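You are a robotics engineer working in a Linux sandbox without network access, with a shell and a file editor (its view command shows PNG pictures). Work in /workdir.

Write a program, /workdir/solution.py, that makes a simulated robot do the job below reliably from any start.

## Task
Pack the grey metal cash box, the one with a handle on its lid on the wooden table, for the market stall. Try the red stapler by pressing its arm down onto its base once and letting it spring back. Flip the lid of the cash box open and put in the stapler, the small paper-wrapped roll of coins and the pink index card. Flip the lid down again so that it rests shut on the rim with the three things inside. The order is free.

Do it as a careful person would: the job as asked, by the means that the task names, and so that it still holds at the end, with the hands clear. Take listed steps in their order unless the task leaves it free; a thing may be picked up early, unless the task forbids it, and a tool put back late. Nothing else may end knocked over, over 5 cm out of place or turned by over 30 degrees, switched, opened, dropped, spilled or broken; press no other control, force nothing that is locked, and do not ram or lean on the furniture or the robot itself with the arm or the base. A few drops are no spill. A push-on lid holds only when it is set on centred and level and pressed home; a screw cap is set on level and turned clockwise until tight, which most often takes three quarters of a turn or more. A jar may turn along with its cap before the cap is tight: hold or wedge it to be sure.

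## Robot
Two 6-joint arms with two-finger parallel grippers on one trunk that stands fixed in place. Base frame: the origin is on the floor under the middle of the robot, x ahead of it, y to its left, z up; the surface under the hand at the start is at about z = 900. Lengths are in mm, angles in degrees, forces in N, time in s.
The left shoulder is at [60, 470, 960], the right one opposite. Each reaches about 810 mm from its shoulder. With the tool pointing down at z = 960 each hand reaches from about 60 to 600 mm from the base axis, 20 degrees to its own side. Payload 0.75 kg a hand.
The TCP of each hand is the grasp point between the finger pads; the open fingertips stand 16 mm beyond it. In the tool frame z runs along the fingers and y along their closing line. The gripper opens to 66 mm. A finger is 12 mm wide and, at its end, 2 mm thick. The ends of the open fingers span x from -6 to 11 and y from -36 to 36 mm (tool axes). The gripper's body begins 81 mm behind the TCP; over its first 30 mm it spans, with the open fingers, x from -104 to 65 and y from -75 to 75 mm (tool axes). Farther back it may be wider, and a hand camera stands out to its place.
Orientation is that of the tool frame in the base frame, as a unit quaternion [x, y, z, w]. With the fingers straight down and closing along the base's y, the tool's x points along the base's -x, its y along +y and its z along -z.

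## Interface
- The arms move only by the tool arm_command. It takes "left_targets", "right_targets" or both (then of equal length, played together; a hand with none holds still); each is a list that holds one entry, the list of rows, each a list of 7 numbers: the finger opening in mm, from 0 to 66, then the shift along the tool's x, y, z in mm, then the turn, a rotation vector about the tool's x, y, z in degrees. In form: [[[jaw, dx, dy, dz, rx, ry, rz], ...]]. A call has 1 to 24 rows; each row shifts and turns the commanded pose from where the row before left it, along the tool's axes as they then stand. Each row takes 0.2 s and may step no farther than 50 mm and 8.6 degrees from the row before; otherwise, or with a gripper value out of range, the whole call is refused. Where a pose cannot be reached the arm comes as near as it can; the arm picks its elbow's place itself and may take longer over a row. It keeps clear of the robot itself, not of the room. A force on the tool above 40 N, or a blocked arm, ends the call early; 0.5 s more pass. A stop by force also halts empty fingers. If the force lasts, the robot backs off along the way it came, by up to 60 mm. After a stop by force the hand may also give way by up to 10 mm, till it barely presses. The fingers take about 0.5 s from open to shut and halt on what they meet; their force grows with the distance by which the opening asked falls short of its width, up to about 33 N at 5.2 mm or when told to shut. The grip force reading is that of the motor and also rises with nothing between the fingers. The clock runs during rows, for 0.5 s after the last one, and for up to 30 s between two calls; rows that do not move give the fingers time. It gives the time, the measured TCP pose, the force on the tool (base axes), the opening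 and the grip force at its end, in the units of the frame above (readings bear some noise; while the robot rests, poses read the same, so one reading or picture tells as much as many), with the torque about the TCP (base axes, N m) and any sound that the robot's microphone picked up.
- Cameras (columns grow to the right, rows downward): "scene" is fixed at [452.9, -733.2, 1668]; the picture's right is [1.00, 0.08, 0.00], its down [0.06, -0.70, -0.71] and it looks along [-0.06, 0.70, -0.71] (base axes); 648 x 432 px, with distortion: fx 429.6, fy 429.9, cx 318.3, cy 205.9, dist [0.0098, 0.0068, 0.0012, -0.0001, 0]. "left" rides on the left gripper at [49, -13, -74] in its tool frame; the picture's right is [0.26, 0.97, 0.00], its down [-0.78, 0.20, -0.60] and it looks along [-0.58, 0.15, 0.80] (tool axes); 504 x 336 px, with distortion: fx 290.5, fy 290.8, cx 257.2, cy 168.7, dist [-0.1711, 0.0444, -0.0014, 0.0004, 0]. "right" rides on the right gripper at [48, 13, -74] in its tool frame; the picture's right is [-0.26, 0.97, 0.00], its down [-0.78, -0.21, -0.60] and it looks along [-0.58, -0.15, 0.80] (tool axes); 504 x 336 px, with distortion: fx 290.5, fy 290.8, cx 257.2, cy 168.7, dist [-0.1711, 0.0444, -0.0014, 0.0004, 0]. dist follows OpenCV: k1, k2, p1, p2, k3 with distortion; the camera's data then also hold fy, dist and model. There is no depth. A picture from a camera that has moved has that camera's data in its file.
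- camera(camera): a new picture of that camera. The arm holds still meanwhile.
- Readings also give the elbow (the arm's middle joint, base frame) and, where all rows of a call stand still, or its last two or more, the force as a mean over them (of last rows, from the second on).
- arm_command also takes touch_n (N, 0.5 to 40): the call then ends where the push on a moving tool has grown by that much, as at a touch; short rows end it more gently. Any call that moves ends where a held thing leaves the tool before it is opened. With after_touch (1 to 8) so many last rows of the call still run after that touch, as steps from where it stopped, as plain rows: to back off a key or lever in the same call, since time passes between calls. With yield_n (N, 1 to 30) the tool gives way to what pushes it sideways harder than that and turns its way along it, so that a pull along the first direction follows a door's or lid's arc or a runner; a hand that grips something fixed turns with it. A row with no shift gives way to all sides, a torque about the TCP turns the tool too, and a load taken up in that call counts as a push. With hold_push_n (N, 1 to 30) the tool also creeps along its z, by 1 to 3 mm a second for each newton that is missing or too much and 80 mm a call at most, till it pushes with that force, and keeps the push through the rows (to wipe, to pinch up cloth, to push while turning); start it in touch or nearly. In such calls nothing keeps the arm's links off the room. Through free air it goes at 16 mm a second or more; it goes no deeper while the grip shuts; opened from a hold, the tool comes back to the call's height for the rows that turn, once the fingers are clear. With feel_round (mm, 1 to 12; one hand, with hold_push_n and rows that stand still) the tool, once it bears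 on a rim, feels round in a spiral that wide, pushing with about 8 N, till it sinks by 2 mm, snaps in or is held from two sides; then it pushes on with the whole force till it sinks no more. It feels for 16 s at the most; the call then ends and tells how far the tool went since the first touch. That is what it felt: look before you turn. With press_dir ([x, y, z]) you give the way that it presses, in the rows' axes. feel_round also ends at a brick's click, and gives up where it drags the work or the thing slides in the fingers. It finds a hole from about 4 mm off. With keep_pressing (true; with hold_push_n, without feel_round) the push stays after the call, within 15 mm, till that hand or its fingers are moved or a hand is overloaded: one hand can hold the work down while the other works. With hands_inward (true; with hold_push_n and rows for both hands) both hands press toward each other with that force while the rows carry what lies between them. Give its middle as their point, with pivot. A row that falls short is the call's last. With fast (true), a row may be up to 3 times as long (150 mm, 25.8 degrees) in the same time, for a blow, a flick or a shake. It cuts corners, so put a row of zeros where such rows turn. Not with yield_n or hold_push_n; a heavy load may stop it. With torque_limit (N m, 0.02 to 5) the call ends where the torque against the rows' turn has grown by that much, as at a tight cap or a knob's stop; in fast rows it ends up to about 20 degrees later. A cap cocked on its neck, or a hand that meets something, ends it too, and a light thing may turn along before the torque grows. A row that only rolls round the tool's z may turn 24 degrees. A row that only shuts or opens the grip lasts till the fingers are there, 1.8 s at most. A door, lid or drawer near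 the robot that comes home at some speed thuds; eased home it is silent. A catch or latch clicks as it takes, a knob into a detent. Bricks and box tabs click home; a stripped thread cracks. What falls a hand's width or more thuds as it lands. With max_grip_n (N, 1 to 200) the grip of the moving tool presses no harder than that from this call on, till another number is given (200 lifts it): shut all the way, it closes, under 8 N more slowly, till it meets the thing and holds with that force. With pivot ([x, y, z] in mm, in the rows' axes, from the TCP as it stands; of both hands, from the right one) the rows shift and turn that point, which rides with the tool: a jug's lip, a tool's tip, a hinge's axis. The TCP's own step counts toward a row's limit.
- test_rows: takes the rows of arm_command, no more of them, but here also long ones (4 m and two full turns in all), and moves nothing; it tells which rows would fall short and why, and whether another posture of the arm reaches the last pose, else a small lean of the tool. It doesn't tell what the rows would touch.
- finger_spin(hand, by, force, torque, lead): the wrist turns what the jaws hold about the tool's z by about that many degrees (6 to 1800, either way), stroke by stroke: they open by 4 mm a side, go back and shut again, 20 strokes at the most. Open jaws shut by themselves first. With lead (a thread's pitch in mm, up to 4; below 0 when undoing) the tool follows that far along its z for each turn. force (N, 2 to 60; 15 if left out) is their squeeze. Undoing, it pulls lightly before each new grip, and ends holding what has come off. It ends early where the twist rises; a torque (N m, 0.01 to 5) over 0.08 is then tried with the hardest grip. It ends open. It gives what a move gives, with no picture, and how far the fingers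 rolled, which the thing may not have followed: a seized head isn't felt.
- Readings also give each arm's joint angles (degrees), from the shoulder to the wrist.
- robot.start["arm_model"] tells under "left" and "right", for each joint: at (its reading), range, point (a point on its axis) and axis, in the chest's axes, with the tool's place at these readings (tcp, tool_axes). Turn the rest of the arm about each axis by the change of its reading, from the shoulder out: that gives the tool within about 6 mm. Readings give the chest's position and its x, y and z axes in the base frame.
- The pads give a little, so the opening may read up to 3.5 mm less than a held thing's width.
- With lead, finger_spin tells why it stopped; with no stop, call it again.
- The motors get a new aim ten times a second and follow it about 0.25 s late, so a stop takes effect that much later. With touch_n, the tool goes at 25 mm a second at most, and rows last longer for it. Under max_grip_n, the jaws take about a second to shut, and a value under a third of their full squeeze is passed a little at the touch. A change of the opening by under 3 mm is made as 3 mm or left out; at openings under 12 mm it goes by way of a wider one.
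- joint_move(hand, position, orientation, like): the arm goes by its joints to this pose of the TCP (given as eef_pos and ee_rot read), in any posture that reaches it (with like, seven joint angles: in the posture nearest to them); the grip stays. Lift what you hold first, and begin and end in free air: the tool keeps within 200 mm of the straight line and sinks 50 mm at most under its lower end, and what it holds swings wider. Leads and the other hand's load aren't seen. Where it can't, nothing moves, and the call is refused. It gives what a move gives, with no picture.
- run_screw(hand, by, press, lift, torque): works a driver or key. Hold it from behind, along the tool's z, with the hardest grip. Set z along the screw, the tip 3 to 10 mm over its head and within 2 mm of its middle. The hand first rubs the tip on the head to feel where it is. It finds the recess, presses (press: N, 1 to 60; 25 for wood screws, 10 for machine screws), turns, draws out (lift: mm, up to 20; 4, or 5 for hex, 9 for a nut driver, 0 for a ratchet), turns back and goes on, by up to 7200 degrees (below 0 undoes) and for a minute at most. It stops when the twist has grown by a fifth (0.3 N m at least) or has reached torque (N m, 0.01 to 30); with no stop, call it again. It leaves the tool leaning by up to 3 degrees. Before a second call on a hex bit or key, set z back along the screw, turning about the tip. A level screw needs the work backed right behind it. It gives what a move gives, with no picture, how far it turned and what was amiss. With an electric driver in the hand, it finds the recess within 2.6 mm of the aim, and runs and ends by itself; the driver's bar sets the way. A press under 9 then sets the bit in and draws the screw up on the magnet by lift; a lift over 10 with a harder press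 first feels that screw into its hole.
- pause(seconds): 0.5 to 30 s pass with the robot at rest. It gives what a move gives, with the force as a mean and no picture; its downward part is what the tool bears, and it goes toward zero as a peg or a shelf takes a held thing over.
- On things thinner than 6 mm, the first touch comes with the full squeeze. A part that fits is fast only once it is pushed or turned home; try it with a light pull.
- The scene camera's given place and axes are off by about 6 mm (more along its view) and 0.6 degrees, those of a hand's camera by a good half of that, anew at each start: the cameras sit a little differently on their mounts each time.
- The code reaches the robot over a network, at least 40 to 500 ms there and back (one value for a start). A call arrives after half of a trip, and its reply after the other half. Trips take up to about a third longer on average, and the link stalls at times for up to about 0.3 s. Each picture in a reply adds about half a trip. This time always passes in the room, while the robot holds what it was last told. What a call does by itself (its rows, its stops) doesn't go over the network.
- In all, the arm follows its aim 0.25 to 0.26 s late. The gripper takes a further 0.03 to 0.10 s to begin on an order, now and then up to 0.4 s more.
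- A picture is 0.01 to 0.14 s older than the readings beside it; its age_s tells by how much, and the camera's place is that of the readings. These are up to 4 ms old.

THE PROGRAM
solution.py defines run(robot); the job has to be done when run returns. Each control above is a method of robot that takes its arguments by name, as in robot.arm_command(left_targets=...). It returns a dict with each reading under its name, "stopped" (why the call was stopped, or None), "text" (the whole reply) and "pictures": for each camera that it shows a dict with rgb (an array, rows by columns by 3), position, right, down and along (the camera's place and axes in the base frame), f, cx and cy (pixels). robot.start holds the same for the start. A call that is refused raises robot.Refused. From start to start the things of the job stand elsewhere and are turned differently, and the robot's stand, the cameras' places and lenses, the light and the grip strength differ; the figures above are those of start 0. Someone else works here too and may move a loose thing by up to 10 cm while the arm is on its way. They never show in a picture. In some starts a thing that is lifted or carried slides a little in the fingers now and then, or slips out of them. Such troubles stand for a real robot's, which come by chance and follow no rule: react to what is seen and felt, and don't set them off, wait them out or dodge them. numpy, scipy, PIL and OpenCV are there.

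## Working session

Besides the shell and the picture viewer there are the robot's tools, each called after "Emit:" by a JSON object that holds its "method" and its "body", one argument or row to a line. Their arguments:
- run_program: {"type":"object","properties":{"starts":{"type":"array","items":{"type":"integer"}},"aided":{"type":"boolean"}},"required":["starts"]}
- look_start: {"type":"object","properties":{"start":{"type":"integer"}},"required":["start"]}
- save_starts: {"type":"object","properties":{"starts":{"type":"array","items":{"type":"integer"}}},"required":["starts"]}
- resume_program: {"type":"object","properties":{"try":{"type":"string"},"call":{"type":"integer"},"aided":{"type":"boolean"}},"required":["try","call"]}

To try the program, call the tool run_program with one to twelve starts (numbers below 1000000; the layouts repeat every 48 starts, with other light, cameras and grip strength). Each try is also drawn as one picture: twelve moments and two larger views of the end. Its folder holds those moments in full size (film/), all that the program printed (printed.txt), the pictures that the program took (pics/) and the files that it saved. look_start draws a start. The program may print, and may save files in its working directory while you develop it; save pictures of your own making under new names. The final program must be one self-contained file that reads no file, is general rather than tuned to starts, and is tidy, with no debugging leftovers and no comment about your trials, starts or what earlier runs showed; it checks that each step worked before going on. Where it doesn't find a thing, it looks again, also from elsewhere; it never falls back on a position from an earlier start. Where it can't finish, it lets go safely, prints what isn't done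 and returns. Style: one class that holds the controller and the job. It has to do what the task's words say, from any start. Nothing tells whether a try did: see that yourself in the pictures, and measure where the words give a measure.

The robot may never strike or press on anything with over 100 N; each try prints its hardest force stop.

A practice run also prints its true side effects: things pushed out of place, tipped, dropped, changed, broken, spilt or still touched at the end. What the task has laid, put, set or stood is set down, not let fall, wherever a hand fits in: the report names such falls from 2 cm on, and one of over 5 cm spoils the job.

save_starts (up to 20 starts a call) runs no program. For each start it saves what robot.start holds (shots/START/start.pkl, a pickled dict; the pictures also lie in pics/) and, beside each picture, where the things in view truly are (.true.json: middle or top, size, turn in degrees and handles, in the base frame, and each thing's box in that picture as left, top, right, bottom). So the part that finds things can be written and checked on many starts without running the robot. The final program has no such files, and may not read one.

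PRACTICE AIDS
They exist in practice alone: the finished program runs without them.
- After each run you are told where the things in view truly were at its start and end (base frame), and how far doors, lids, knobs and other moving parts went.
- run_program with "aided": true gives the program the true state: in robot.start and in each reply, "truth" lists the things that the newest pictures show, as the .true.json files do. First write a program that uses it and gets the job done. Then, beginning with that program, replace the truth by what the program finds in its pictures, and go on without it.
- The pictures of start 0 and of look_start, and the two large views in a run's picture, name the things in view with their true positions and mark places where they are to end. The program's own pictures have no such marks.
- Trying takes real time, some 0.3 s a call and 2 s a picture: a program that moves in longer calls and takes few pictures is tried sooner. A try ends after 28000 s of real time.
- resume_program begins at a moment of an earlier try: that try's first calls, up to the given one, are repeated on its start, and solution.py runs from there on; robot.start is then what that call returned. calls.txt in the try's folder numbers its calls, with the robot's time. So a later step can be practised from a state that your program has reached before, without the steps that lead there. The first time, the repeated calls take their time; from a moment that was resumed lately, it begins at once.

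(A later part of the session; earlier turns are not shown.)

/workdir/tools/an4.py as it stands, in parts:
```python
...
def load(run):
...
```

```bash
cd /workdir && cat parts/c_shapes.py parts/e_vision.py
```

```text
    # ---------------------------------------------------------------- shapes

    @staticmethod
    def build_things():
        """What the things look like: colour, convex parts, search probes and symmetry."""
        body = np.vstack([rounded_outline(119.2, 78.2, 0.5), rounded_outline(125, 84, 52.5)])
        lid = np.vstack([rounded_outline(125 - inset, 84 - inset, z)
                         for inset, z in ((0, 53), (2, 74), (7, 77), (18, 81.5))])
        stations = ((-70, 15.8, 27.6, 39.5), (-40, 17.2, 33.3, 47.2), (0, 17.5, 36.3, 54.5),
                    (40, 17.6, 44.9, 57.1), (66, 14.7, 45.9, 55.4))
        cap = np.array([(x, side * y, z) for x, w, low, top in stations for side in (1, -1)
                        for y, z in ((w, low), (w, top - 6), (w - 3, top - 2), (w - 9, top))])
        cap_probes = [(x, y, z, weight) for x, z in ((-55, 38), (-30, 44), (0, 48), (25, 51), (50, 51))
                      for y, weight in ((-7, 1), (7, 1), (-31, -1), (31, -1))]
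        cap_probes += [(-62, 0, 38, 2), (-84, 0, 38, -2), (59, 0, 51, 2), (80, 0, 51, -2)]
        around = np.radians(np.arange(0, 360, 30))
        roll = np.array([(x, 12.5 * np.sin(a), 12.5 + 12.5 * np.cos(a)) for x in (-35, 35) for a in around])
        band_probes = [(side * x, y, z, weight) for side in (1, -1)
                       for y, z in ((-9.5, 20.5), (-5, 24), (0, 24), (5, 24), (9.5, 20.5))
                       for x, weight in ((28.5, 1), (19, -0.5), (38, -0.3))]
        band_probes += [(x, y, 20.5, -0.5) for x in (-28.5, 28.5) for y in (-22, 22)]
        stamp = np.vstack([rounded_outline(31, 16, 1), rounded_outline(16, 16, 78)])
        stamp_probes = [(x, 0, 18, 1) for x in (-24, -15, 15, 24)] + [(0, 0, 35, 1), (0, 0, 50, 1)]
        stamp_probes += [(8 * np.sin(a), 8 * np.cos(a), 62, 1) for a in around[::2]]
        stamp_probes += [(48 * np.sin(a), 34 * np.cos(a), z, -0.5) for a in around for z in (8, 62)]
        press_probes = [(x, y, 18, 1) for x in (-52, -42) for y in (-44, -22, 0, 22, 44)]
        press_probes += [(x, y, 18, 1) for x in (-25, 0) for y in (-44, 44)]
        press_probes += [(-76, y, 18, -1) for y in (-40, 0, 40)] + [(x, y, 18, -1) for x in (-50, -25) for y in (-68, 68)]

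        upright = [(side * x, y, z, weight) for side in (1, -1) for y, z in ((-102, 90), (-114, 135), (-126, 180))
                   for x, weight in ((117, 1), (135, -1))]

        walls = [((0, y, 27), (124, 5, 26)) for y in (-79, 79)]
        walls += [((x, 0, 27), (5, 83, 26)) for x in (-120, 120)]
        stapler_balls = [(x, 0, z, 19) for x, top in ((-57, 22), (-20, 33), (20, 38), (57, 38)) for z in (19, top)]
        card_balls = [(x, y, 1, 1) for x in np.linspace(-63, 63, 5) for y in (-37, 0, 37)]
        box_balls = [(x, y, 30, 16) for x, y, _, inside in border_probes(125, 84, 0, 8, 22) if inside > 0]
        roll_balls = [(x, 0, 12.5, 12.5) for x in (-24, 0, 24)]

        def thing(balls=(), period=180, blur=3.0, zone=((440, -30), (180, 560)), **looks):
            return SimpleNamespace(balls=np.array(balls), period=period, blur=blur, zone=zone, found=False, **looks)

        return {
            CARD: thing(colour="pink", sure=0.4, parts=[rounded_outline(63.5, 38, 1, 0.1)],
                        probes=border_probes(63.5, 38, 1, 4, 14),
                        blocks=[((0, 0, 0.5), (63.5, 38, 0.5))], balls=card_balls),
            STAPLER: thing(colour="red", sure=0.45, parts=[cap], probes=cap_probes, period=360, blur=5.0,
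                           blocks=[((0, 0, 28.5), (75, 19, 28.5))], balls=stapler_balls),
            BOX: thing(colour="cool", sure=0.3, parts=[body, lid], zone=((540, -100), (220, 290)),
                       blocks=walls, balls=box_balls + [(x, y, 30, 16) for x in (-117, 117) for y in (-76, 76)],
                       probes={0: border_probes(121, 80, 12, 6, 22) + border_probes(122, 81, 74, 5, 22),
                               LID_OPEN: border_probes(121, 80, 12, 6, 22) + border_probes(125, 84, 52, 5, 22) + upright},
                       lines={0: line_probes(125, 84, 53) + line_probes(122, 81, 75) + line_probes(48, 3, 85),
                              LID_OPEN: line_probes(124, 83, 53) + [(x, -129, 218, 1) for x in range(-108, 109, 24)]}),
            COINS: thing(colour="orange", sure=0.35, parts=[roll], probes=band_probes, blur=1.0,
                         blocks=[((0, 0, 12.5), (35, 13, 12.5))], balls=roll_balls),
            STAMP: thing(colour="brown", sure=0.3, parts=[stamp], probes=stamp_probes, zone=((400, -380), (120, 300)),
                         blocks=[((0, 0, 43), (36, 36, 42))]),
            PRESS: thing(colour="red", sure=0.25, parts=[rounded_outline(60, 55, 18)], probes=press_probes, period=1,
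                         zone=((755, -300), (90, 300)), blocks=[((60, 0, 15), (125, 60, 15)), ((90, 0, 250), (120, 50, 250))]),
        }

    @staticmethod
    def hand_balls(jaw):
        """Balls (x, y, z, radius) in the tool's frame that fill the gripper and the wrist."""
        balls = []
        for z, half_width, thickness in ((14.5, 5.5, 3), (8, 7, 5), (0, 9, 8), (-10, 12, 12), (-22, 16, 17),
                                         (-36, 22, 23), (-52, 28, 28), (-68, 22, 26)):
            radius = thickness / 2
            middle = np.interp(z, [-12, 16], [0, 2.8])
            balls += [(middle + x * (half_width - radius), y * (jaw / 2 + radius), z, radius)
                      for x in (-1, 1) for y in (-1, 1)]
        balls += [(x, y, -91, 18) for x in (-8, 8) for y in (-62, -37, -12, 12, 37, 62)]
        balls += [(50, -13, -84, 17), (50, 13, -84, 17), (-50, 0, -124, 22), (-84, -13, -118, 25),
                  (-84, 13, -118, 25), (0, 0, -128, 36), (0, 0, -164, 42), (0, 0, -HAND, 48)]
        return np.array(balls)

    # ---------------------------------------------------------------- seeing
    # One Gaussian estimate holds the places of the things together with the errors of the
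    # joints and of the cameras' mounts. Every picture refines it by the things' outlines.

    def start_estimate(self):
        spreads = {("scene", "mount"): [5, 5, 10, 0.6, 0.6, 0.6]}
        for hand in ("left", "right"):
            spreads[hand, "offset"] = [0.8, 1, 0.8, 2.5, 1.3, 2.5]
            spreads[hand, "sag"] = [1e-3, 0.04, 0.15, 0.4, 0.4, 1e-3]
            spreads[hand, "mount"] = [2.3, 2.3, 5, 0.35, 0.35, 0.35]
        spreads.update({name: [1, 1, 1] for name in self.things})
        ends = np.cumsum([len(spread) for spread in spreads.values()])
        self.slots = {key: np.arange(end - len(spread), end) for (key, spread), end in zip(spreads.items(), ends)}
        self.state = np.zeros(ends[-1])
        self.covariance = np.diag(np.concatenate(list(spreads.values())) ** 2.0)

    def place_of(self, name):
        return self.state[self.slots[name]].copy()

    def pose_of(self, name, state=None):
        return lying(*np.moveaxis((self.state if state is None else state)[..., self.slots[name]], -1, 0))

    def forget(self, key, values, spread):
        """Start a part of the estimate afresh."""
        slots = self.slots[key]
        self.state[slots] = values
        self.covariance[slots, :] = self.covariance[:, slots] = 0
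        self.covariance[slots, slots] = np.square(spread)

    def believe(self, name, place, spread=8.0):
        self.forget(name, place, [spread, spread, spread / 2])
        self.things[name].found = True

    def camera_pose(self, view, state=None):
        state = self.state if state is None else state
        pose = view.mount @ motion(state[..., self.slots[view.name, "mount"]])
        return self.carrier_pose(view, state) @ pose

    def carrier_pose(self, view, state):
        if view.name == "scene":
            return np.eye(4)
        arm = self.arms[view.name]
        return self.tool_at(arm, view.joints + self.joint_errors(arm, view.torques, state))

    @staticmethod
    def pixels(view, points):
        """Where points, given in the camera's frame, show in the picture."""
        depth = np.maximum(points[..., Z], 1)
        x, y = points[..., X] / depth, points[..., Y] / depth
        k1, k2, p1, p2, _ = view.distortion
        square = np.minimum(x * x + y * y, 2.5)
        gain = 1 + square * (k1 + square * k2)
        bent = np.stack([x * gain + 2 * p1 * x * y + p2 * (square + 2 * x * x),
                         y * gain + 2 * p2 * x * y + p1 * (square + 2 * y * y)], -1)
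        return np.clip(bent * view.focal + view.centre, -3000, 3000)

    @staticmethod
    def sample(image, pixels, outside=0.0):
        pixels = pixels.astype(np.float32)
        return cv2.remap(image, pixels[..., 0], pixels[..., 1], cv2.INTER_LINEAR, borderValue=outside)

    def level_pixels(self, view, xs, ys, z):
        """Pixels of a level grid, rows along x and columns along y."""
        grid = np.stack(np.broadcast_arrays(xs[:, None], ys[None, :], z), -1)
        return self.pixels(view, apply(inverse(self.camera_pose(view)), grid))

    def make_view(self, name, picture):
        """A picture with its camera's model, the parts hidden by the arms, and its colour maps."""
        pose = shift(*picture["position"])
        axes = np.column_stack([picture["right"], picture["down"], picture["along"]])
        pose[:3, :3] = Rotation.from_matrix(axes).as_matrix()
        view = SimpleNamespace(name=name, mount=pose, distortion=np.array(picture["dist"], float),
                               focal=np.array([picture["f"], picture["fy"]]),
                               centre=np.array([picture["cx"], picture["cy"]]),
                               rgb=np.asarray(picture["rgb"], np.float32))
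        if name != "scene":
            arm = self.arms[name]
            view.joints, view.jaw = arm.read, arm.width
            view.torques = self.weight_torques(arm, arm.read)
            view.mount = inverse(self.tool_at(arm, arm.read)) @ pose
        view.arms = [(arm, self.true_joints(arm), arm.width, self.load_balls(arm)) for arm in self.arms.values()]
        view.hidden = self.hidden_by_arms(view)
        view.maps = self.colour_maps(view)
        return view

    def hidden_by_arms(self, view):
        height, width = view.rgb.shape[:2]
        grid = np.stack(np.meshgrid(np.arange(1.5, width, 4), np.arange(1.5, height, 4)), -1)
        rays = cv2.undistortPoints(((grid - view.centre) / view.focal).reshape(-1, 1, 2), np.eye(3), view.distortion)
        rays = np.c_[rays[:, 0], np.ones(len(rays))]
        rays /= np.linalg.norm(rays, axis=1, keepdims=True)
        hidden = np.zeros(len(rays), bool)
        for arm, joints, jaw, load in view.arms:
            if arm.name == view.name:
                joints = view.joints + self.joint_errors(arm, view.torques, self.state)
            balls = np.vstack([self.hand_balls(jaw), np.maximum(load, [-np.inf] * 3 + [24])])
            centres, radii = self.arm_balls(arm, joints, balls)
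            centres = apply(inverse(self.camera_pose(view)), centres)
            distances = np.linalg.norm(centres, axis=1)
            radii = radii + (2 if arm.name == view.name else 10)
            apart = distances > radii + 12
            hidden |= (rays @ centres[apart].T > np.sqrt(distances[apart] ** 2 - radii[apart] ** 2)).any(1)
        return cv2.resize(hidden.reshape(grid.shape[:2]).astype(np.float32), (width, height))

    def colour_maps(self, view):
        """How much each pixel is of each colour, from 0 to 1, judged against the table's wood."""
        logs = np.log(cv2.GaussianBlur(view.rgb, (0, 0), 0.7) + 6)
        features = np.dstack([logs[..., 0] - logs[..., 1], logs[..., 1] - logs[..., 2], logs[..., 1]])
        pixels = self.level_pixels(view, np.arange(300, 620, 8.0), np.arange(-450, 400, 8.0), TABLE)
        red, yellow, light = self.sample(features, pixels)[self.sample(view.hidden, pixels, 1) < 0.1].T
        wood = (red + yellow > 0.18) & (red + yellow < 0.65) & (abs(red - yellow) < 0.18) & (light > 3.9)
        if wood.sum() > 40:
            self.wood[view.name] = np.median([red[wood], yellow[wood], light[wood]], axis=1)
        table = self.wood.get(view.name, np.array([0.16, 0.2, 5.0]))
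        red, yellow, light = np.moveaxis(features - table.astype(np.float32), -1, 0)
        warmth = red + yellow

        def above(values, level, softness):
            return np.clip(0.5 + (values - np.float32(level)) / softness, 0, 1)

        lit = above(light, -1.5, 0.4)
        return {
            "light": light,
            "shades": np.dstack([light, 1.5 * warmth]),
            "line": cv2.morphologyEx(light, cv2.MORPH_BLACKHAT, np.ones((7, 7), np.uint8)) * 3,
            "cool": above(-warmth, 0.12, 0.16),
            "dark": above(-light, 0.85, 0.4),
            "grey": above(-warmth, 0.12, 0.16) * above(warmth, -0.385, 0.07) * above(yellow - red, -0.25, 0.1) * lit,
            "pink": above(red - yellow, 0.2, 0.16) * above(-yellow, 0.07, 0.08) * above(-red, -0.5, 0.15) * lit,
            "red": above(red, 0.3, 0.25) * above(red - yellow, 0.33, 0.2) * above(yellow, -0.27, 0.1),
            "orange": above(warmth, 0.25, 0.3) * above(yellow, 0.03, 0.1) * above(light, -0.9, 0.3),
            "brown": above(warmth, 0.17, 0.2) * above(yellow, 0.02, 0.1) * above(-light, 0.05, 0.3) * lit,
        }

    def probe_scores(self, view, xs, ys, yaws, probes, layer):
        """Weighted sums of probes at each place of a grid. layer turns level pixels into values for each yaw."""
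        probes, cell = np.array(probes, float), xs[1] - xs[0]
        pad = int(np.hypot(probes[:, X], probes[:, Y]).max() / cell) + 2
        wide_x, wide_y = (axis[0] + cell * np.arange(-pad, len(axis) + pad) for axis in (xs, ys))
        layers = {z: layer(self.level_pixels(view, wide_x, wide_y, TABLE + z)) for z in set(probes[:, Z])}
        scores = np.zeros((len(yaws), len(xs), len(ys)), np.float32)
        for number, yaw in enumerate(yaws):
            cells = np.round(apply(turn(Z, yaw), probes[:, :3]) / cell).astype(int) + pad
            for (i, j, _), (z, weight) in zip(cells, probes[:, 2:]):
                scores[number] += np.float32(weight) * layers[z][number][i:i + len(xs), j:j + len(ys)]
        return scores / np.maximum(probes[:, 3], 0).sum()

    def match_scores(self, name, view, xs, ys, yaws):
        """How well a thing fits a picture at each place of a grid, by its colour. The box's lines count as well."""
        thing, scores = self.things[name], partial(self.probe_scores, view, xs, ys, yaws)

        def colour(pixels):
            evidence = view.maps[thing.colour] - (0.5 if name == BOX else 0.2)
            return [self.sample(evidence * (1 - view.hidden), pixels)] * len(yaws)

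        def lines(pixels):
            cell = xs[1] - xs[0]
            image = cv2.GaussianBlur(self.sample(view.maps["shades"], pixels), (0, 0), 1.5 / cell)
            along_x, along_y = np.gradient(image, cell, axis=(0, 1))
            squares = (along_y - 1j * along_x) ** 2
            clear = cv2.erode(1 - self.sample(view.hidden, pixels, 1), np.ones((3, 3), np.uint8))
            directions = clear * squares.sum(-1) / (abs(squares).sum(-1) + 0.015 ** 2)
            return [(directions * np.exp(-2j * np.radians(yaw))).real for yaw in yaws]

        if name != BOX:
            return scores(thing.probes, colour)
        return 0.4 * scores(thing.probes[self.lid], colour) + 0.5 * scores(thing.lines[self.lid], lines)

    def match_grid(self, name, view, place, leeway, cell, yaws):
        """Places around a given one, and their scores."""
        xs, ys = (middle + np.arange(-half, half + cell / 2, cell) for middle, half in zip(place, leeway))
        yaws = place[2] + yaws
        places = np.stack(np.meshgrid(yaws, xs, ys, indexing="ij"), -1)[..., [1, 2, 0]]
        on_table = xs[:, None] > (self.edge or 0) + 25 * (name == STAMP)
        return places, self.match_scores(name, view, xs, ys, yaws) * on_table

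    def discover(self, name, views, cells=9):
        """Search the table for a thing, in pictures that may be out of line within some cells of the grid."""
        thing, total = self.things[name], 0
        middle, leeway = thing.zone
        yaws = np.arange(-thing.period / 2, thing.period / 2, 4 if name == BOX else 9)
        for view in views:
            places, scores = self.match_grid(name, view, (*middle, self.place_of(name)[2]), leeway, 3.5, yaws)
            for other in self.things:
                if other != name and self.things[other].found:
                    offsets = apply(inverse(self.pose_of(other)), np.dstack([places[0, ..., :2], 0 * scores[0]]))
                    half = abs(self.things[other].parts[0]).max(0) + 8 if other != BOX or not self.lid else [0, 0]
                    scores[:, (abs(offsets[..., X]) < half[X]) & (abs(offsets[..., Y]) < half[Y])] = 0
            scores = np.clip(scores - thing.sure / 2, 0, None)
            total = total + maximum_filter(scores, (3, cells, cells), mode="wrap") + 0.2 * scores
        thing.found = False
        if total.max() > thing.sure * 0.7:
            self.believe(name, places[np.unravel_index(total.argmax(), total.shape)], 15)

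    def varied_states(self):
        return self.state + 1e-3 * np.vstack([np.zeros(len(self.state)), np.eye(len(self.state))])

    def track(self, name, view, aimed_at=False):
        """Match a known thing in a picture, also if it has been moved. Tells whether it shows."""
        thing, states = self.things[name], self.varied_states()
        to_camera = inverse(self.camera_pose(view, states))
        pixels = self.pixels(view, apply(to_camera @ self.pose_of(name, states), np.vstack(thing.parts)))
        slopes = (pixels[1:] - pixels[0]).reshape(len(self.state), -1).T
        slopes = np.linalg.pinv(slopes[:, self.slots[name]]) @ slopes
        doubt = slopes @ self.covariance @ slopes.T + np.diag([3.0, 3.0, 4.0]) ** 2
        reach = {CARD: 90, COINS: 90, PRESS: 0}.get(name, 48)
        places, scores = self.match_grid(name, view, self.place_of(name), (129, 129), 3, np.linspace(-reach, reach, 31))
        offsets = places - self.place_of(name)
        surprise = ((offsets @ np.linalg.inv(doubt)) * offsets).sum(-1)
        best = np.unravel_index((scores * (1 - 0.006 * np.minimum(surprise, 16))).argmax(), scores.shape)
        if scores[best] < thing.sure:
            return False
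        if surprise[best] > (10 if aimed_at else 16):
            if not aimed_at and scores[best] < 1.5 * thing.sure:
                return False
            self.believe(name, places[best], 20)
            return self.track(name, view)
        places, scores = self.match_grid(name, view, places[best], (20, 20), 1, np.arange(-16, 17, 2))
        places, weights = places.reshape(-1, 3), np.exp((scores.ravel() - scores.max()) / 0.02)
        noise = np.cov(places.T, aweights=weights, bias=True) + np.eye(3) * thing.blur ** 2
        gain = self.covariance @ slopes.T @ np.linalg.inv(slopes @ self.covariance @ slopes.T + noise)
        self.state = self.state + gain @ (np.average(places, 0, weights) - self.place_of(name))
        self.covariance = self.covariance - gain @ slopes @ self.covariance
        return True

    def spots(self, name):
        """Some points that a look at the thing should take in."""
        thing = self.things[name]
        points = np.vstack([thing.parts[0], apply(hinged(self.lid), thing.parts[1])] if name == BOX else thing.parts)
        return apply(self.pose_of(name), points[::len(points) // 12 | 1] * [1.1, 1.1, 1])

    def outline_of(self, view, pose, shape, least_spacing):
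        """Points along a convex part's outline, their pixels and their outward normals."""
        x, y, z = apply(pose, shape).mean(0)
        facing = apply(turn(X, bearing(y, np.hypot(x, z))) @ turn(Y, -bearing(x, z)) @ pose, shape)
        if facing[:, Z].min() < 10 or z < 0:
            return None
        hull = cv2.convexHull((1000 * facing[:, :2] / facing[:, 2:]).astype(np.float32), returnPoints=False)
        hull = shape[np.r_[hull[:, 0], hull[0]]]
        lengths = np.r_[0, np.cumsum(np.linalg.norm(np.diff(hull, axis=0), axis=1))]
        spacing = max(np.linalg.norm([x, y, z]) * 5 / view.focal[0], least_spacing)
        marks = np.arange(0, lengths[-1] - 0.3, spacing)[:, None] + [0, 0.3]
        points = np.stack([np.interp(marks, lengths, column) for column in hull.T], -1)
        return self.with_normals(view, pose, points[:, 0], points[:, 1])

    def with_normals(self, view, pose, points, neighbours):
        pixels = self.pixels(view, apply(pose, points))
        tangents = self.pixels(view, apply(pose, neighbours)) - pixels
        return points, pixels, tangents[:, ::-1] * [1, -1] / (np.linalg.norm(tangents, axis=1, keepdims=True) + 1e-9)

    def finger_samples(self, view):
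        """Outlines of the fingertips: per part its owner (none), colour, points, pixels and normals."""
        pose = inverse(self.camera_pose(view)) @ self.carrier_pose(view, self.state)
        outlines = [self.outline_of(view, pose, (FINGER + [0, view.jaw / 2, 0]) * [1, side, 1], 1.5) for side in (1, -1)]
        return [(None, "dark", *(part[outline[0][:, Z] > -4] for part in outline)) for outline in outlines]

    def thing_samples(self, view):
        """The same for the things, as far as nothing else stands before or behind their outlines."""
        to_camera = inverse(self.camera_pose(view))
        cover, outlines = view.hidden.copy(), []
        for name, thing in self.things.items():
            shapes = [thing.parts[0], apply(hinged(self.lid), thing.parts[1])] if name == BOX else thing.parts
            for shape in shapes if thing.found else []:
                outline = self.outline_of(view, to_camera @ self.pose_of(name), shape, 4)
                if outline is not None:
                    cv2.fillPoly(cover, [np.round(outline[1]).astype(np.int32)], 1.0)
                    if name in (BOX, STAPLER, CARD):
                        outlines.append((name, outline))
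        samples = []
        for name, (points, pixels, normals) in outlines:
            clear = self.sample(cover, (pixels + 3 * normals)[None], 1)[0] < 0.1
            clear &= (points[:, Z] > 30) | (name != BOX)
            samples.append((name, self.things[name].colour, points[clear], pixels[clear], normals[clear]))
        if self.things[BOX].found and not self.lid:
            samples.append(self.seam_samples(view, to_camera @ self.pose_of(BOX)))
        return [sample for sample in samples if len(sample[2])]

    def seam_samples(self, view, pose):
        """The same for the dark line between the box and its shut lid, on the walls that face the camera."""
        along = np.arange(-108, 109, 8.0)
        points = np.array([(x, y, 53) for x in along[abs(along) > 40] for y in (-84, 84)]
                          + [(x, y, 53) for y in along[abs(along) < 70] for x in (-125, 125)])
        outward = np.where(abs(points) == [125, 84, 0], np.sign(points), 0)
        to_eye = inverse(pose)[:3, 3] - points
        facing = (to_eye * outward).sum(1) > 0.3 * np.linalg.norm(to_eye, axis=1)
        points, pixels, normals = self.with_normals(view, pose, points, points + np.cross(outward, [0, 0, 0.3]))
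        clear = facing & (self.sample(view.hidden, pixels[None], 1)[0] < 0.1)
        return BOX, "line", points[clear], pixels[clear], normals[clear]

    def find_edges(self, view, owner, colour, pixels, normals, reach):
        """How far along each normal the part's colour ends, and whether it plainly does so."""
        offsets = np.arange(-int(reach.max()) - 4, int(reach.max()) + 5)
        lines = pixels[:, None] + normals[:, None] * offsets[:, None]
        share = self.sample(view.maps[colour], lines)
        blocked = self.sample(view.hidden if owner else np.zeros_like(view.hidden), lines, 1) > 0.1
        windows = np.lib.stride_tricks.sliding_window_view
        kernel = [0, 0, 0, 1, 1.6, 1, 0, 0, 0] if colour == "line" else [1, 1, 1, 0.6, 0, -0.6, -1, -1, -1]
        drop = windows(share, 9, axis=1) @ np.array(kernel) / 3.6
        drop[windows(blocked, 9, axis=1).any(-1) | (abs(offsets[4:-4]) > reach[:, None])] = 0
        rows = np.arange(len(pixels))
        best = (drop * (1 - 0.3 * (offsets[4:-4] / reach[:, None]) ** 2)).argmax(1)
        if colour == "line":
            near = share[rows[:, None], best[:, None] + np.arange(2, 7)] ** 2 + 1e-6
            return offsets[4:-4][best] + near @ np.arange(-2, 3) / near.sum(1), drop[rows, best] > 0.2
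        colours = self.sample(view.rgb, lines)[rows[:, None], best[:, None] + np.arange(1, 8)]
        colours = colours - 0.8 * colours.mean(-1, keepdims=True)
        contrast = colours[:, 0] - colours[:, -1]
        inside = np.einsum("ijk,ik->ij", colours - colours[:, -1:], contrast)
        inside = np.clip(inside / (np.square(contrast).sum(1, keepdims=True) + 1e-6), 0, 1)
        return offsets[4:-4][best] + inside.sum(1) - 3.5, drop[rows, best] > 0.4

    def refine(self, views, samples_of):
        """Fit the estimate to the outlines in pictures."""
        prior, stiffness = self.state.copy(), np.linalg.inv(self.covariance)
        for shrink in (1, 0.7, 0.45, 0.3, 0.15, 0, 0):
            states, found = self.varied_states(), []
            for view in views:
                to_camera = inverse(self.camera_pose(view, states))
                for owner, colour, points, pixels, normals in samples_of(view):
                    pose = self.pose_of(owner, states) if owner else self.carrier_pose(view, states)
                    seen = apply(to_camera @ pose, points)
                    slopes = ((self.pixels(view, seen[1:]) - pixels) * normals).sum(-1).T / 1e-3
                    spread = np.sqrt(((slopes @ self.covariance) * slopes).sum(1))
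                    reach = np.clip(shrink * np.minimum(3 * spread, 40), 3, 5 if colour == "line" else None)
                    miss, plain = self.find_edges(view, owner, colour, pixels, normals, reach)
                    noise = np.hypot(1.2, view.focal[0] / seen[0, :, Z]) * (1.5 if colour == "cool" else 1)
                    found.append(np.c_[miss, reach, noise, slopes][plain])
            if sum(map(len, found)) < 12:
                self.state = prior
                return
            found = np.vstack(found)
            (misses, reaches, noises), slopes, change = found[:, :3].T, found[:, 3:], np.zeros(len(prior))
            for scale in (1, 0.5, 0.3, 0.2, 0.2):
                left = misses - slopes @ change
                weights = 1 / (noises ** 2 + (reaches / 4) ** 2) / (1 + (left / (scale * reaches + 0.3)) ** 2)
                information = stiffness + slopes.T @ (slopes * weights[:, None])
                pull = slopes.T @ (weights * misses) + stiffness @ (prior - self.state)
                change = np.linalg.solve(information, pull)
            self.state = self.state + change
        self.covariance = np.linalg.inv(information)

    def fit_fingers(self, arm, views):
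        """Find how a hand's camera truly sits, from the fingertips: they are dark in every picture."""
        own = [view for view in views if view.name == arm.name] + [arm.sight]
        arm.sight.maps["dark"] = np.min([view.maps["dark"] for view in own], 0)
        self.refine([arm.sight], self.finger_samples)
        for view in own:
            view.hidden = self.hidden_by_arms(view)
```

```bash
cd /workdir && cat tools/devlog.py exp/full.py tools/build.py tools/sub.py tools/tr.sh
```

```text
import pickle, faulthandler, traceback, time
np.set_printoptions(precision=1, suppress=True, linewidth=200)
T0=time.time(); LIMIT=7
class Enough(Exception): pass
class Tap:
    def __init__(s, robot): s.robot=robot; s.start=robot.start; s.Refused=robot.Refused; s.log=[('start',{},robot.start)]; s.last=robot.start; s.truth={t['name']:t for t in robot.start.get('truth',[])}
    def __getattr__(s, name):
        def call(**k):
            r=getattr(s.robot,name)(**k); s.log.append((name,k,r))
            if name!='camera': s.last=r
            s.truth.update({t['name']:t for t in r.get('truth',[])})
            return r
        return call
def dev(robot, job, seconds=2400):
    faulthandler.dump_traceback_later(seconds, exit=True); tap=Tap(robot)
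    try: job(tap)
    except Enough: print('enough setbacks')
    except Exception: print(traceback.format_exc()[-900:])
    finally: pickle.dump(tap.log,open('log.pkl','wb')); faulthandler.cancel_dump_traceback_later()
TN={BOX:'cash box',STAPLER:'stapler',COINS:'coin roll',CARD:'index card',STAMP:'rubber stamp'}
def trace(p, robot, names=('glide','sink','set_jaw','travel','flick')):
    """log every motion with the truth, to trace.txt"""
    out=open('trace.txt','w'); depth=[0]; p.out=out
    def say(*a): print(len(robot.log)-1,*a,file=out,flush=True)
    def tr(n):
        t=robot.truth.get(TN.get(n)); return None if t is None else np.array([*t['centre'],t['yaw'],t.get('tilt',0)])
    last={}
    def wrap(name):
        f=getattr(p,name)
        def g(arm,*a,**k):
            depth[0]+=1
            try: return f(arm,*a,**k)
            finally:
                depth[0]-=1; r=robot.last; T=robot.truth; s=''
                now={n[:4]:tr(n).astype(int).tolist() for n in TN if tr(n) is not None}
                now.update(lid=T.get('cash box lid',{}).get('now'),arm=T.get('stapler arm',{}).get('now'))
                for n,v in now.items():
                    if last.get(n)!=v: s+=' %s%s'%(n,str(v).replace(', ',','))
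                last.update(now)
                if depth[0]==0 or s or r.get('heard'): say(' '*depth[0]+name,arm.name[0],p.tool(arm)[:3,3].round().astype(int),'e',(p.tool(arm)-p.tool_at(arm,arm.goal))[:3,3].round().astype(int),'F',np.round(r[arm.name+'_ft_force']).astype(int),'el%d'%arm.read[2],'w',arm.width,s,r.get('heard',''),(r.get('stopped') or '')[:60])
        setattr(p,name,g)
    for n in names: wrap(n)
    ob=p.observe
    def observe(view,wanted=None):
        shown=ob(view,wanted); s=''
        for n in {wanted or BOX,BOX}:
            t=tr(n)
            if t is not None:
                e=p.place_of(n)-[t[0],t[1],t[3]+180]; e[2]=wrapped(e[2],p.things[n].period if n!=BOX else 360); s+=' %s%s'%(n[:4],e)
        say('  see',view.name[0],wanted,shown,s,'lid',p.lid); return shown
    p.observe=observe
    def step(name):
        f=getattr(p,name)
        def g(*a,**k):
            say('>>',name,*[x if isinstance(x,str) else x.round() if isinstance(x,np.ndarray) and x.size<4 else '' for x in a],'t=%d cpu=%d real=%d'%(robot.last['time'],time.process_time(),time.time()-T0))
            if name in SAVED: save(p,robot)
            if name=='recover':
                depth.append(1)
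                if len(depth)>LIMIT+1: raise Enough()
            try: return f(*a,**k)
            except Setback as e: say('<< SETBACK',name,e); raise
        setattr(p,name,g)
    for n in ('survey','try_stapler','pack','open_lid','slide_box','set_aside','drag_card','take','put','shut_lid','press_home','recover','rediscover','inspect','park'): step(n)
    def tell(name):
        f=getattr(p,name)
        def g(*a):
            r=f(*a); say('  ',name,r,'true lid',robot.truth.get('cash box lid',{}).get('now')); return r
        setattr(p,name,g)
    for n in ('seam_shows','lid_shows_shut'): tell(n)
    me=p.measure_edge
    def measure_edge(*a):
        me(*a); t=tr(STAMP); c=tr(CARD)
        if t is not None and c is not None: say('  edge %.1f, card inside %.1f true %.1f'%(p.edge,p.place_of(CARD)[0]-p.edge,c[0]-t[0]+60))
    p.measure_edge=measure_edge
SAVED=('try_stapler','open_lid','pack','shut_lid','slide_box')
def save(p, robot, name='state'):
    keep={k:v for k,v in vars(p).items() if k not in('robot','out') and not callable(v)}
    pickle.dump((keep,robot.truth),open('%s_%d.pkl'%(name,len(robot.log)-1),'wb'))
def restore(robot, path):
    p=CashBoxPacker.__new__(CashBoxPacker); keep,truth=pickle.load(open(path,'rb')); vars(p).update(keep); p.robot=robot
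    robot.truth={**truth,**robot.truth}; p.note(robot.start); return p
def true_place(robot,n):
    t=robot.truth[TN[n]]; return np.array([*t['centre'][:2],t['yaw']+180])
def go_on(p):
    p.anchor=p.anchor; sv=p.survey; p.survey=lambda:None; p.work()
def run(robot):
    def job(robot):
        t=time.process_time(); p=CashBoxPacker(robot); trace(p,robot); p.work()
        print('calls',len(robot.log),'t',int(robot.last['time']),'cpu',int(time.process_time()-t))
    dev(robot,job,4200)
import sys,glob
main=''.join(open(f).read() for f in sorted(glob.glob('/workdir/parts/*.py')))
if len(sys.argv)>1: main+='\n'+open('/workdir/tools/devlog.py').read()+''.join(open(f).read() for f in sys.argv[1:])
open('/workdir/solution.py','w').write(main); compile(main,'s','exec'); print(main.count('\n'),'lines')
def sub(f,*pairs):
    s=open('/workdir/parts/'+f).read()
    for a,b in zip(pairs[::2],pairs[1::2]):
        assert s.count(a)==1,(f,a,s.count(a)); s=s.replace(a,b)
    open('/workdir/parts/'+f,'w').write(s)
#!/bin/sh
# tr.sh run from to : compact trace between call numbers
awk -v a=$2 -v b=$3 '$1>=a && $1<=b' /workdir/runs/$1/trace.txt | grep -v -E "^[0-9]+ (set_jaw|travel) .*w [0-9.]+ +$" | sed -e 's/  */ /g' | cut -c1-${4:-170}
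```

```bash
cd /workdir/tools && cat t_hook.py && OMP_NUM_THREADS=1 python3 t_hook.py 040 2>&1 | cut -c1-170 | head -90; ls /workdir/runs | tail -30; df -h /workdir | tail -1
```

```text
from vis import *
import re,os
for run in sorted(r for r in os.listdir('/workdir/runs') if r[:3] in sys.argv[1].split(',')):
    L=open(f'/workdir/runs/{run}/trace.txt').read().split('\n'); i=[k for k,l in enumerate(L) if '>> shut_lid' in l]
    if not i: continue
    seg=[]
    for l in L[i[0]:]:
        if '>> inspect' in l or 'SETBACK' in l: break
        seg.append(l)
    g=[l for l in seg if ' glide ' in l]; see=[l for l in seg if ' see ' in l]
    if len(g)<7: continue
    e=np.array(re.search(r'cash\[([^]]*)\]',see[-1]).group(1).split(),float)
    log=pickle.load(open(f'/workdir/runs/{run}/log.pkl','rb')); out=''
    for l in g[-6:]:
        c=int(l.split()[0]); hand={'l':'left','r':'right'}[l.split()[2]]; r=log[c][2]; T={t['name']:t for t in r['truth']}
        pos=np.array(re.search(r'\[([^]]*)\]',l).group(1).split(),float); R=Rotation.from_quat(r[hand+'_ee_rot']).as_matrix()
        w=r[hand+'_grip_width']; down=-np.sign(R[2,1])*R[:,1]
        tip=pos+16*R[:,2]+w/2*down+2.8*R[:,0]; a=T['cash box lid']['now']; lid=lying(*(tp(T,BOX)+e))@hinged(a)
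        q=apply(inverse(lid),tip[None])[0]; d=lid[:3,:3].T@R[:,2]
        out+=' | %2.0f r%.0f h%.0f d%.0f'%(a,q[1]+86,q[2]-54,bearing(-d[2],-d[1]))
    print(run[:3],run[9:].rjust(2),'x%4.0f az%3.0f'%(q[0],bearing(d[0],-d[1])),out)
040 49 x  -4 az 13  | 69 r163 h14 d-84 | 62 r153 h20 d-51 | 14 r157 h-0 d1 |  6 r157 h-2 d9 | -0 r192 h15 d15 | -0 r217 h26 d15
040 50 x   7 az -3  | 69 r164 h14 d-80 | 62 r153 h17 d-47 | 13 r160 h-1 d7 |  5 r160 h-2 d14 |  4 r161 h-3 d15 |  7 r161 h-2 d12
040 52 x  -4 az -5  | 70 r161 h11 d-83 | 63 r152 h15 d-46 | 14 r160 h-3 d9 |  5 r162 h-4 d17 |  4 r162 h-5 d18 |  8 r161 h-4 d15
040 53 x  -5 az  4  | 70 r164 h12 d-81 | 61 r153 h18 d-48 | 13 r159 h-0 d5 |  5 r159 h-2 d14 |  5 r160 h-2 d14 |  8 r160 h-2 d11
040 56 x   3 az  1  | 68 r165 h15 d-77 | 60 r150 h21 d-48 | 13 r158 h-1 d3 |  4 r158 h-3 d12 |  4 r158 h-3 d12 |  8 r158 h-3 d9
040 58 x   4 az -6  | 70 r164 h12 d-84 | 61 r152 h19 d-48 | 12 r156 h-0 d5 |  5 r157 h-1 d12 |  3 r158 h-2 d14 |  7 r157 h-1 d10
040 60 x  -1 az -0  | 69 r163 h13 d-78 | 61 r150 h19 d-48 | 14 r158 h-3 d10 |  6 r159 h-4 d19 |  6 r158 h-5 d19 | -0 r193 h24 d25
040 61 x   3 az -0  | 69 r166 h14 d-75 | 60 r153 h21 d-46 | 11 r161 h1 d9 |  3 r161 h-1 d17 |  4 r161 h-0 d17 |  8 r162 h-1 d13
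040 62 x  -4 az  2  | 70 r163 h15 d-81 | 62 r152 h19 d-48 | 12 r156 h-1 d7 |  5 r157 h-3 d14 |  5 r157 h-3 d14 |  9 r157 h-2 d10
040 84 x   3 az  9  | 70 r167 h15 d-90 | 62 r155 h20 d-50 | 13 r162 h-1 d15 |  5 r163 h-3 d24 | -0 r190 h16 d28 | -0 r215 h26 d28
037_start11
037_start43
038_start11
038_start15
038_start43
038_start7
039_start0
039_start12
039_start15
039_start17
039_start22
039_start25
039_start3
039_start36
039_start39
039_start43
039_start44
039_start9
040_start49
040_start50
040_start52
040_start53
040_start54
040_start56
040_start58
040_start60
040_start61
040_start62
040_start66
040_start84
/dev/vda        252G  8.6G   73G  11% /
```

```bash
cd /workdir/tools && cat allchain.sh short.sh; cat chain.py 2>/dev/null | head -120; cat cwhy.py
```

```text
#!/bin/bash
cd /workdir; export OMP_NUM_THREADS=1
printf '%s\n' "$@" | xargs -P2 -n1 timeout 400 python3 tools/chain.py > /tmp/chain.txt 2>&1; sort -n /tmp/chain.txt
sed -E 's/ (lid|turn|stand):[lr][01]\.[0-9]//g; s/ put:[lr][0-9.]+//g; s/ press:[lr]0\.[0-9]//; s/ (drag|pinch|pull):[lr]0\.[0-9]//g'
# kinematic run of the whole job with perfect perception
from plib import *
from fake import Fake
class Dry(CashBoxPacker):
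    def survey(p):
        T=truth(p.s)
        for n in p.things: p.believe(n,tp(T,n))
        p.edge=edge_of(p.s); p.left_end=p.place_of(CARD)[1]+70
        p.tray_side=p.spots(BOX)[:,1].max()+12+p.tray; p.box_home=p.place_of(BOX); p.right_end=min(p.place_of(STAMP)[1]-105,-440)
    def picture(p,name): return SimpleNamespace(name=name)
    def observe(p,view,wanted=None): return True
    def inspect(p,arm=None): return None
    def seam_shows(p,view): return True
    def check_in_place(p,*a): pass
    def flick(p,arm,rest):
        super().flick(arm,rest); p.believe(BOX,place_in(p.pose_of(BOX)@shift(0,-8)@turn(Z,p.random.normal(0,3))))
    def measure_edge(p,*a): pass
    def find(p,arm,name,near=None): pass
    def rediscover(p,name): raise Setback('lost '+name)
    def grip(p,arm,name,w): p.set_jaw(arm,0)
    def holds(p,arm): return True
    def sink(p,arm,pose,most,lag=5): p.glide(arm,pose,free=False); return True
    def drive(p,arm,path,free=True):
        p.send(arm,p.tool_at(arm,np.array(path))); arm.goal=path[-1]
    def try_stapler(p):
        try: super().try_stapler()
        except Setback as e:
            if 'lost' not in str(e): raise
        p.pressed=True
    def shut_lid(p): super().shut_lid(); p.latched=True; p.believe(BOX,p.place_of(BOX)+p.random.normal(0,[8,8,3]))
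    def best(p,plans,complaint=''):
        q=CashBoxPacker.best(plans,complaint)
        if hasattr(q,'arm'): p.ev.append('%s:%s%.1f'%(KEY.get(complaint.split(' cannot')[-1].split(' for ')[0],complaint),q.arm.name[0],q.cost))
        return q
    def attempt(p,action):
        try: action()
        except Setback as e:
            import traceback; tb=[f.name for f in traceback.extract_tb(e.__traceback__)]
            if 'way' in str(e): p.ev.append('['+'>'.join(tb[-4:])+']')
            return str(e)
    def set_aside(p,name,*a): p.ev.append('ASIDE(%s)'%name[:4]); super().set_aside(name,*a)
    def slide_box(p,goal): p.ev.append('MOVE(%d,%d,%d)'%tuple(wrapped(goal-p.place_of(BOX)))); super().slide_box(goal)
KEY={'':'stand',' be pressed':'press','the lid is out of reach':'lid',' be turned':'turn',' be slid to a good place':'drag',' be taken from where it lies':'pinch',' be brought into the box':'pack',' be put into the box':'put','there is no other place':'stage','the open lid is out of reach':'pull'}
if __name__=='__main__':
    import vis; vis.MOST_TRIES=2
    for s in map(int,sys.argv[1:]):
        t=time.time(); p=Dry(Fake(s)); p.s=s; p.ev=[]; p.tray=23
        import builtins; pr=builtins.print; builtins.print=lambda *a,**k:(p.ev.append('<<'+a[0].split(': ')[-1]+'>>'),setattr(p,'steps_left',lambda:[]) if sum('<<' in e for e in p.ev)>1 else 0)
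        try: p.work()
        finally: builtins.print=pr
        print(s,'%ds'%(time.time()-t),' '.join(p.ev),flush=True)
# chain with a top view and the reasons at the first failing planner
from chain import *
import vis; vis.MOST_TRIES=1
def top(p,extra=(),name='x'):
    im=np.full((480,1000,3),255,np.uint8); px=lambda P:np.round(np.c_[500-P[:,1],740-P[:,0]]).astype(np.int32)
    for balls in extra:
        for b in balls:
            if b[2]-b[3]<TABLE+60: cv2.circle(im,tuple(px(b[None])[0].tolist()),int(b[3]),(255,220,200),1)
    for n,pose,h in p.blocks(p.lid):
        c=apply(pose,np.array([(x,y,z) for x in(-1,1) for y in(-1,1) for z in(-1,1)])*h)
        cv2.polylines(im,[cv2.convexHull(px(c))],True,{STAPLER:(0,0,255),COINS:(0,140,255),CARD:(255,0,255),'lid':(0,160,0)}.get(n,(60,60,60)),1)
    cv2.putText(im,name,(5,25),0,0.8,(0,0,0),2); return im
ims=[]
class W(Dry):
    def plan_staging(p,name,na,nb,nbl,avoid):
        r=super().plan_staging(name,na,nb,nbl,avoid)
        if not r:
            print(p.s,name,'next',na.name,np.array(nb)[:,1]); why(p,lambda:Dry.plan_staging(p,name,na,nb,nbl,avoid)); p.im=top(p,avoid,str(p.s))
            for n,pose,h in nbl:
                if n in('lid',BOX): cv2.polylines(p.im,[cv2.convexHull(np.round(np.c_[500,740]-apply(pose,np.array([(x,y,z) for x in(-1,1) for y in(-1,1) for z in(-1,1)])*h)[:,[1,0]]).astype(np.int32))],True,(200,0,0),1)
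            if avoid: p.keep=p.im
        return r
    def plan_packing(p,name,take=True,put=True):
        r=super().plan_packing(name,take,put)
        if not r and not take: print(p.s,'put',name); why(p,lambda:Dry.plan_packing(p,name,take,put)); p.keep=top(p,(),str(p.s))
        return r
    def recover(p): p.steps_left=lambda:[]
for s in map(int,sys.argv[1:]):
    p=W(Fake(s)); p.s=s; p.ev=[]; p.tray=23; p.keep=None; p.work(); print(s,' '.join(p.ev)); ims.append(top(p,(),str(s)) if p.keep is None else p.keep)
mm(ims,cols=2,scale=0.7)
```

```bash
cd /workdir/tools && cat > t_text.py <<'E'
import pickle,sys,os,re,collections
C=collections.Counter(); ex={}
for run in sorted(r for r in os.listdir('/workdir/runs') if r[:3] in sys.argv[1].split(',')):
    try: log=pickle.load(open(f'/workdir/runs/{run}/log.pkl','rb'))
    except Exception: continue
    for i,(n,k,r) in enumerate(log):
        if n in('camera','start'): continue
        for l in r['text'].split('\n'):
            if re.match(r'(time|left_|right_|chest|truth)',l): continue
            key=n+' '+re.sub(r'-?[\d.]+','#',l)[:230]; C[key]+=1; ex.setdefault(key,[]).append(run[:3]+run[9:].rjust(4,'_')+':%d'%i)
for k,v in C.most_common(): print(v,k,ex[k][:5] if v<30 else '')
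E
python3 t_text.py 039,040 | cut -c1-400; grep -l "" /workdir/runs/022*/printed.txt | head; cat t_person.py | head -30
```

```text
2806 arm_command right joints allow a turn about the tool's z of: [#, #] 
2151 arm_command left joints allow a turn about the tool's z of: [#, #] 
893 arm_command stops so far: #, the hardest at # N 
48 arm_command stops so far: # 
31 arm_command heard: click 
20 arm_command heard: thud ['039___0:29', '039__15:35', '039__17:30', '039__22:27', '039__25:33']
11 arm_command stopped in row # (left hand): the force on the tool passed its limit at # N (the readings are from after the stop); the commanded pose is now the measured one ['039__17:31', '039__25:36', '039__36:29', '039__36:50', '039__36:70']
1 arm_command stopped in row # (right hand): the held thing left the tool; the commanded pose is now the measured one ['040__49:164']
1 arm_command stopped in row # (left hand): the arm was blocked (hand on something outside); the commanded pose is now the measured one ['040__50:217']
1 arm_command right hand out of reach, approached as far as the arm can: row # (row #: joint # at its end (# is at the shoulder); short by # mm and # degrees) ['040__56:158']
1 arm_command heard: thud, click ['040__84:125']
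1 arm_command stopped in row # (left hand): the held thing left the tool; the commanded pose is now the measured one ['040__84:125']
/workdir/runs/022_start10/printed.txt
/workdir/runs/022_start11/printed.txt
/workdir/runs/022_start15/printed.txt
/workdir/runs/022_start24/printed.txt
/workdir/runs/022_start34/printed.txt
/workdir/runs/022_start43/printed.txt
"""moves of things while no hand is near"""
from vis import *
import os,re
for run in sorted(r for r in os.listdir('/workdir/runs') if r[:3] in sys.argv[1].split(',')):
    log=pickle.load(open(f'/workdir/runs/{run}/log.pkl','rb')); last={}; out=[]
    steps=[(int(l.split()[0]),' '.join(l.split(' t=')[0].split()[2:4])) for l in open(f'/workdir/runs/{run}/trace.txt') if '>>' in l]
    near={}; tips_=[]
    for i,(name,k,r) in enumerate(log):
        if 'left_eef_pos' in r: tips_=np.array([r['left_eef_pos'],r['right_eef_pos']])
        for t in r.get('truth',[]):
            n=t['name']
            if n not in('cash box','stapler','coin roll','index card'): continue
            v=np.array([*t['centre'],t['yaw']]); half={'cash box':(125,90,60),'stapler':(75,19,40),'coin roll':(35,13,13),'index card':(63,38,1)}[n]
            d=CashBoxPacker.distances(np.float32(tips_),shift(*v[:3])@turn(Z,v[3]),half).min()
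            if n in last and np.hypot(*(v-last[n])[:2])>8 and max(d,near[n])>22 and min(d,near[n])>8 and v[2]<930 and last[n][2]<930:
                st=[s for c,s in steps if c<i][-1]
                if out and out[-1][0]==n and i-out[-1][1]<4: out[-1][3]=v
                else: out.append([n,i,last[n],v,near[n],st])
            last[n]=v; near[n]=d
    for n,i,a,b,d,st in out:
        if np.hypot(*(b-a)[:2])>30: print(run[:3],run[9:],i,n[:5],a[[0,1,3]].astype(int),'->',(b-a)[:2].astype(int),int(wrapped(b[3]-a[3])),'hand',int(d),st)
```

```bash
cd /workdir/tools && cat > t_022.py <<'E'
import pickle,numpy as np,os
for run in sorted(r for r in os.listdir('/workdir/runs') if r[:3]=='022'):
    log=pickle.load(open(f'/workdir/runs/{run}/log.pkl','rb')); last=None; out=[]
    for i,(n,k,r) in enumerate(log):
        for t in r.get('truth',[]):
            if t['name']=='cash box':
                v=np.array([*t['centre'][:2],t['yaw']])
                if last is None or np.hypot(*(v-last)[:2])>8: out.append((i,v.round().tolist())); last=v
    print(run,out, v.round())
log=pickle.load(open('/workdir/runs/040_start56/log.pkl','rb'))
for i in (157,158,159): print(i,log[i][0],log[i][2]['right_joint angles'])
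print(log[158][2]['text'][:300])
E
python3 t_022.py; sh tr.sh 040_start56 150 162
```

```text
022_start10 [(0, [569.0, -138.0, 5.0])] [ 569. -138.    5.]
022_start11 [(0, [547.0, -167.0, -86.0])] [ 549. -167.  -86.]
022_start15 [(0, [499.0, -247.0, -88.0]), (23, [516.0, -312.0, -88.0]), (32, [528.0, -314.0, -87.0]), (38, [537.0, -314.0, -87.0])] [ 542. -313.  -88.]
022_start24 [(0, [490.0, -78.0, -3.0])] [490. -78.  -3.]
022_start34 [(0, [523.0, -71.0, -4.0])] [523. -71.  -4.]
022_start43 [(0, [527.0, -130.0, -94.0]), (34, [536.0, -131.0, -95.0])] [ 542. -132.  -95.]
150 glide r [ 528 -299 959] e [1 1 0] F [ 4 -1 5] el79 w 66.0 
151 glide r [ 521 -283 956] e [ 0 -1 -2] F [21 -3 -4] el81 w 66.0 
152 seam_shows True true lid -0.0
153 flick r [ 520 -271 1035] e [0 0 0] F [18 -5 0] el78 w 66.0 cash[503,-191,927,20,0] lid15.1 
154 glide r [ 459 -117 1142] e [ 0 0 -4] F [14 4 -2] el68 w 66.0 cash[498,-182,927,18,0] lid100.0 
155 glide r [ 477 -168 1150] e [ 0 0 -1] F [-18 -2 -4] el66 w 66.0 lid105.0 
155 >> inspect t=294 cpu=41 real=501
157 see r cash box True cash[5.3 2. 0.6] lid 105.0
157 lid_shows_shut False true lid 105.0
157 >> pack index card t=297 cpu=42 real=507
157 >> drag_card t=297 cpu=44 real=509
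161 see l index card True cash[5.3 2.1 0.5] inde[ 2.7 2.7 -0.2] lid 105.0Traceback (most recent call last):
  File "/workdir/tools/t_022.py", line 11, in <module>
    for i in (157,158,159): print(i,log[i][0],log[i][2]['right_joint angles'])
                                              ~~~~~~~~~^^^^^^^^^^^^^^^^^^^^^^
KeyError: 'right_joint angles'
```

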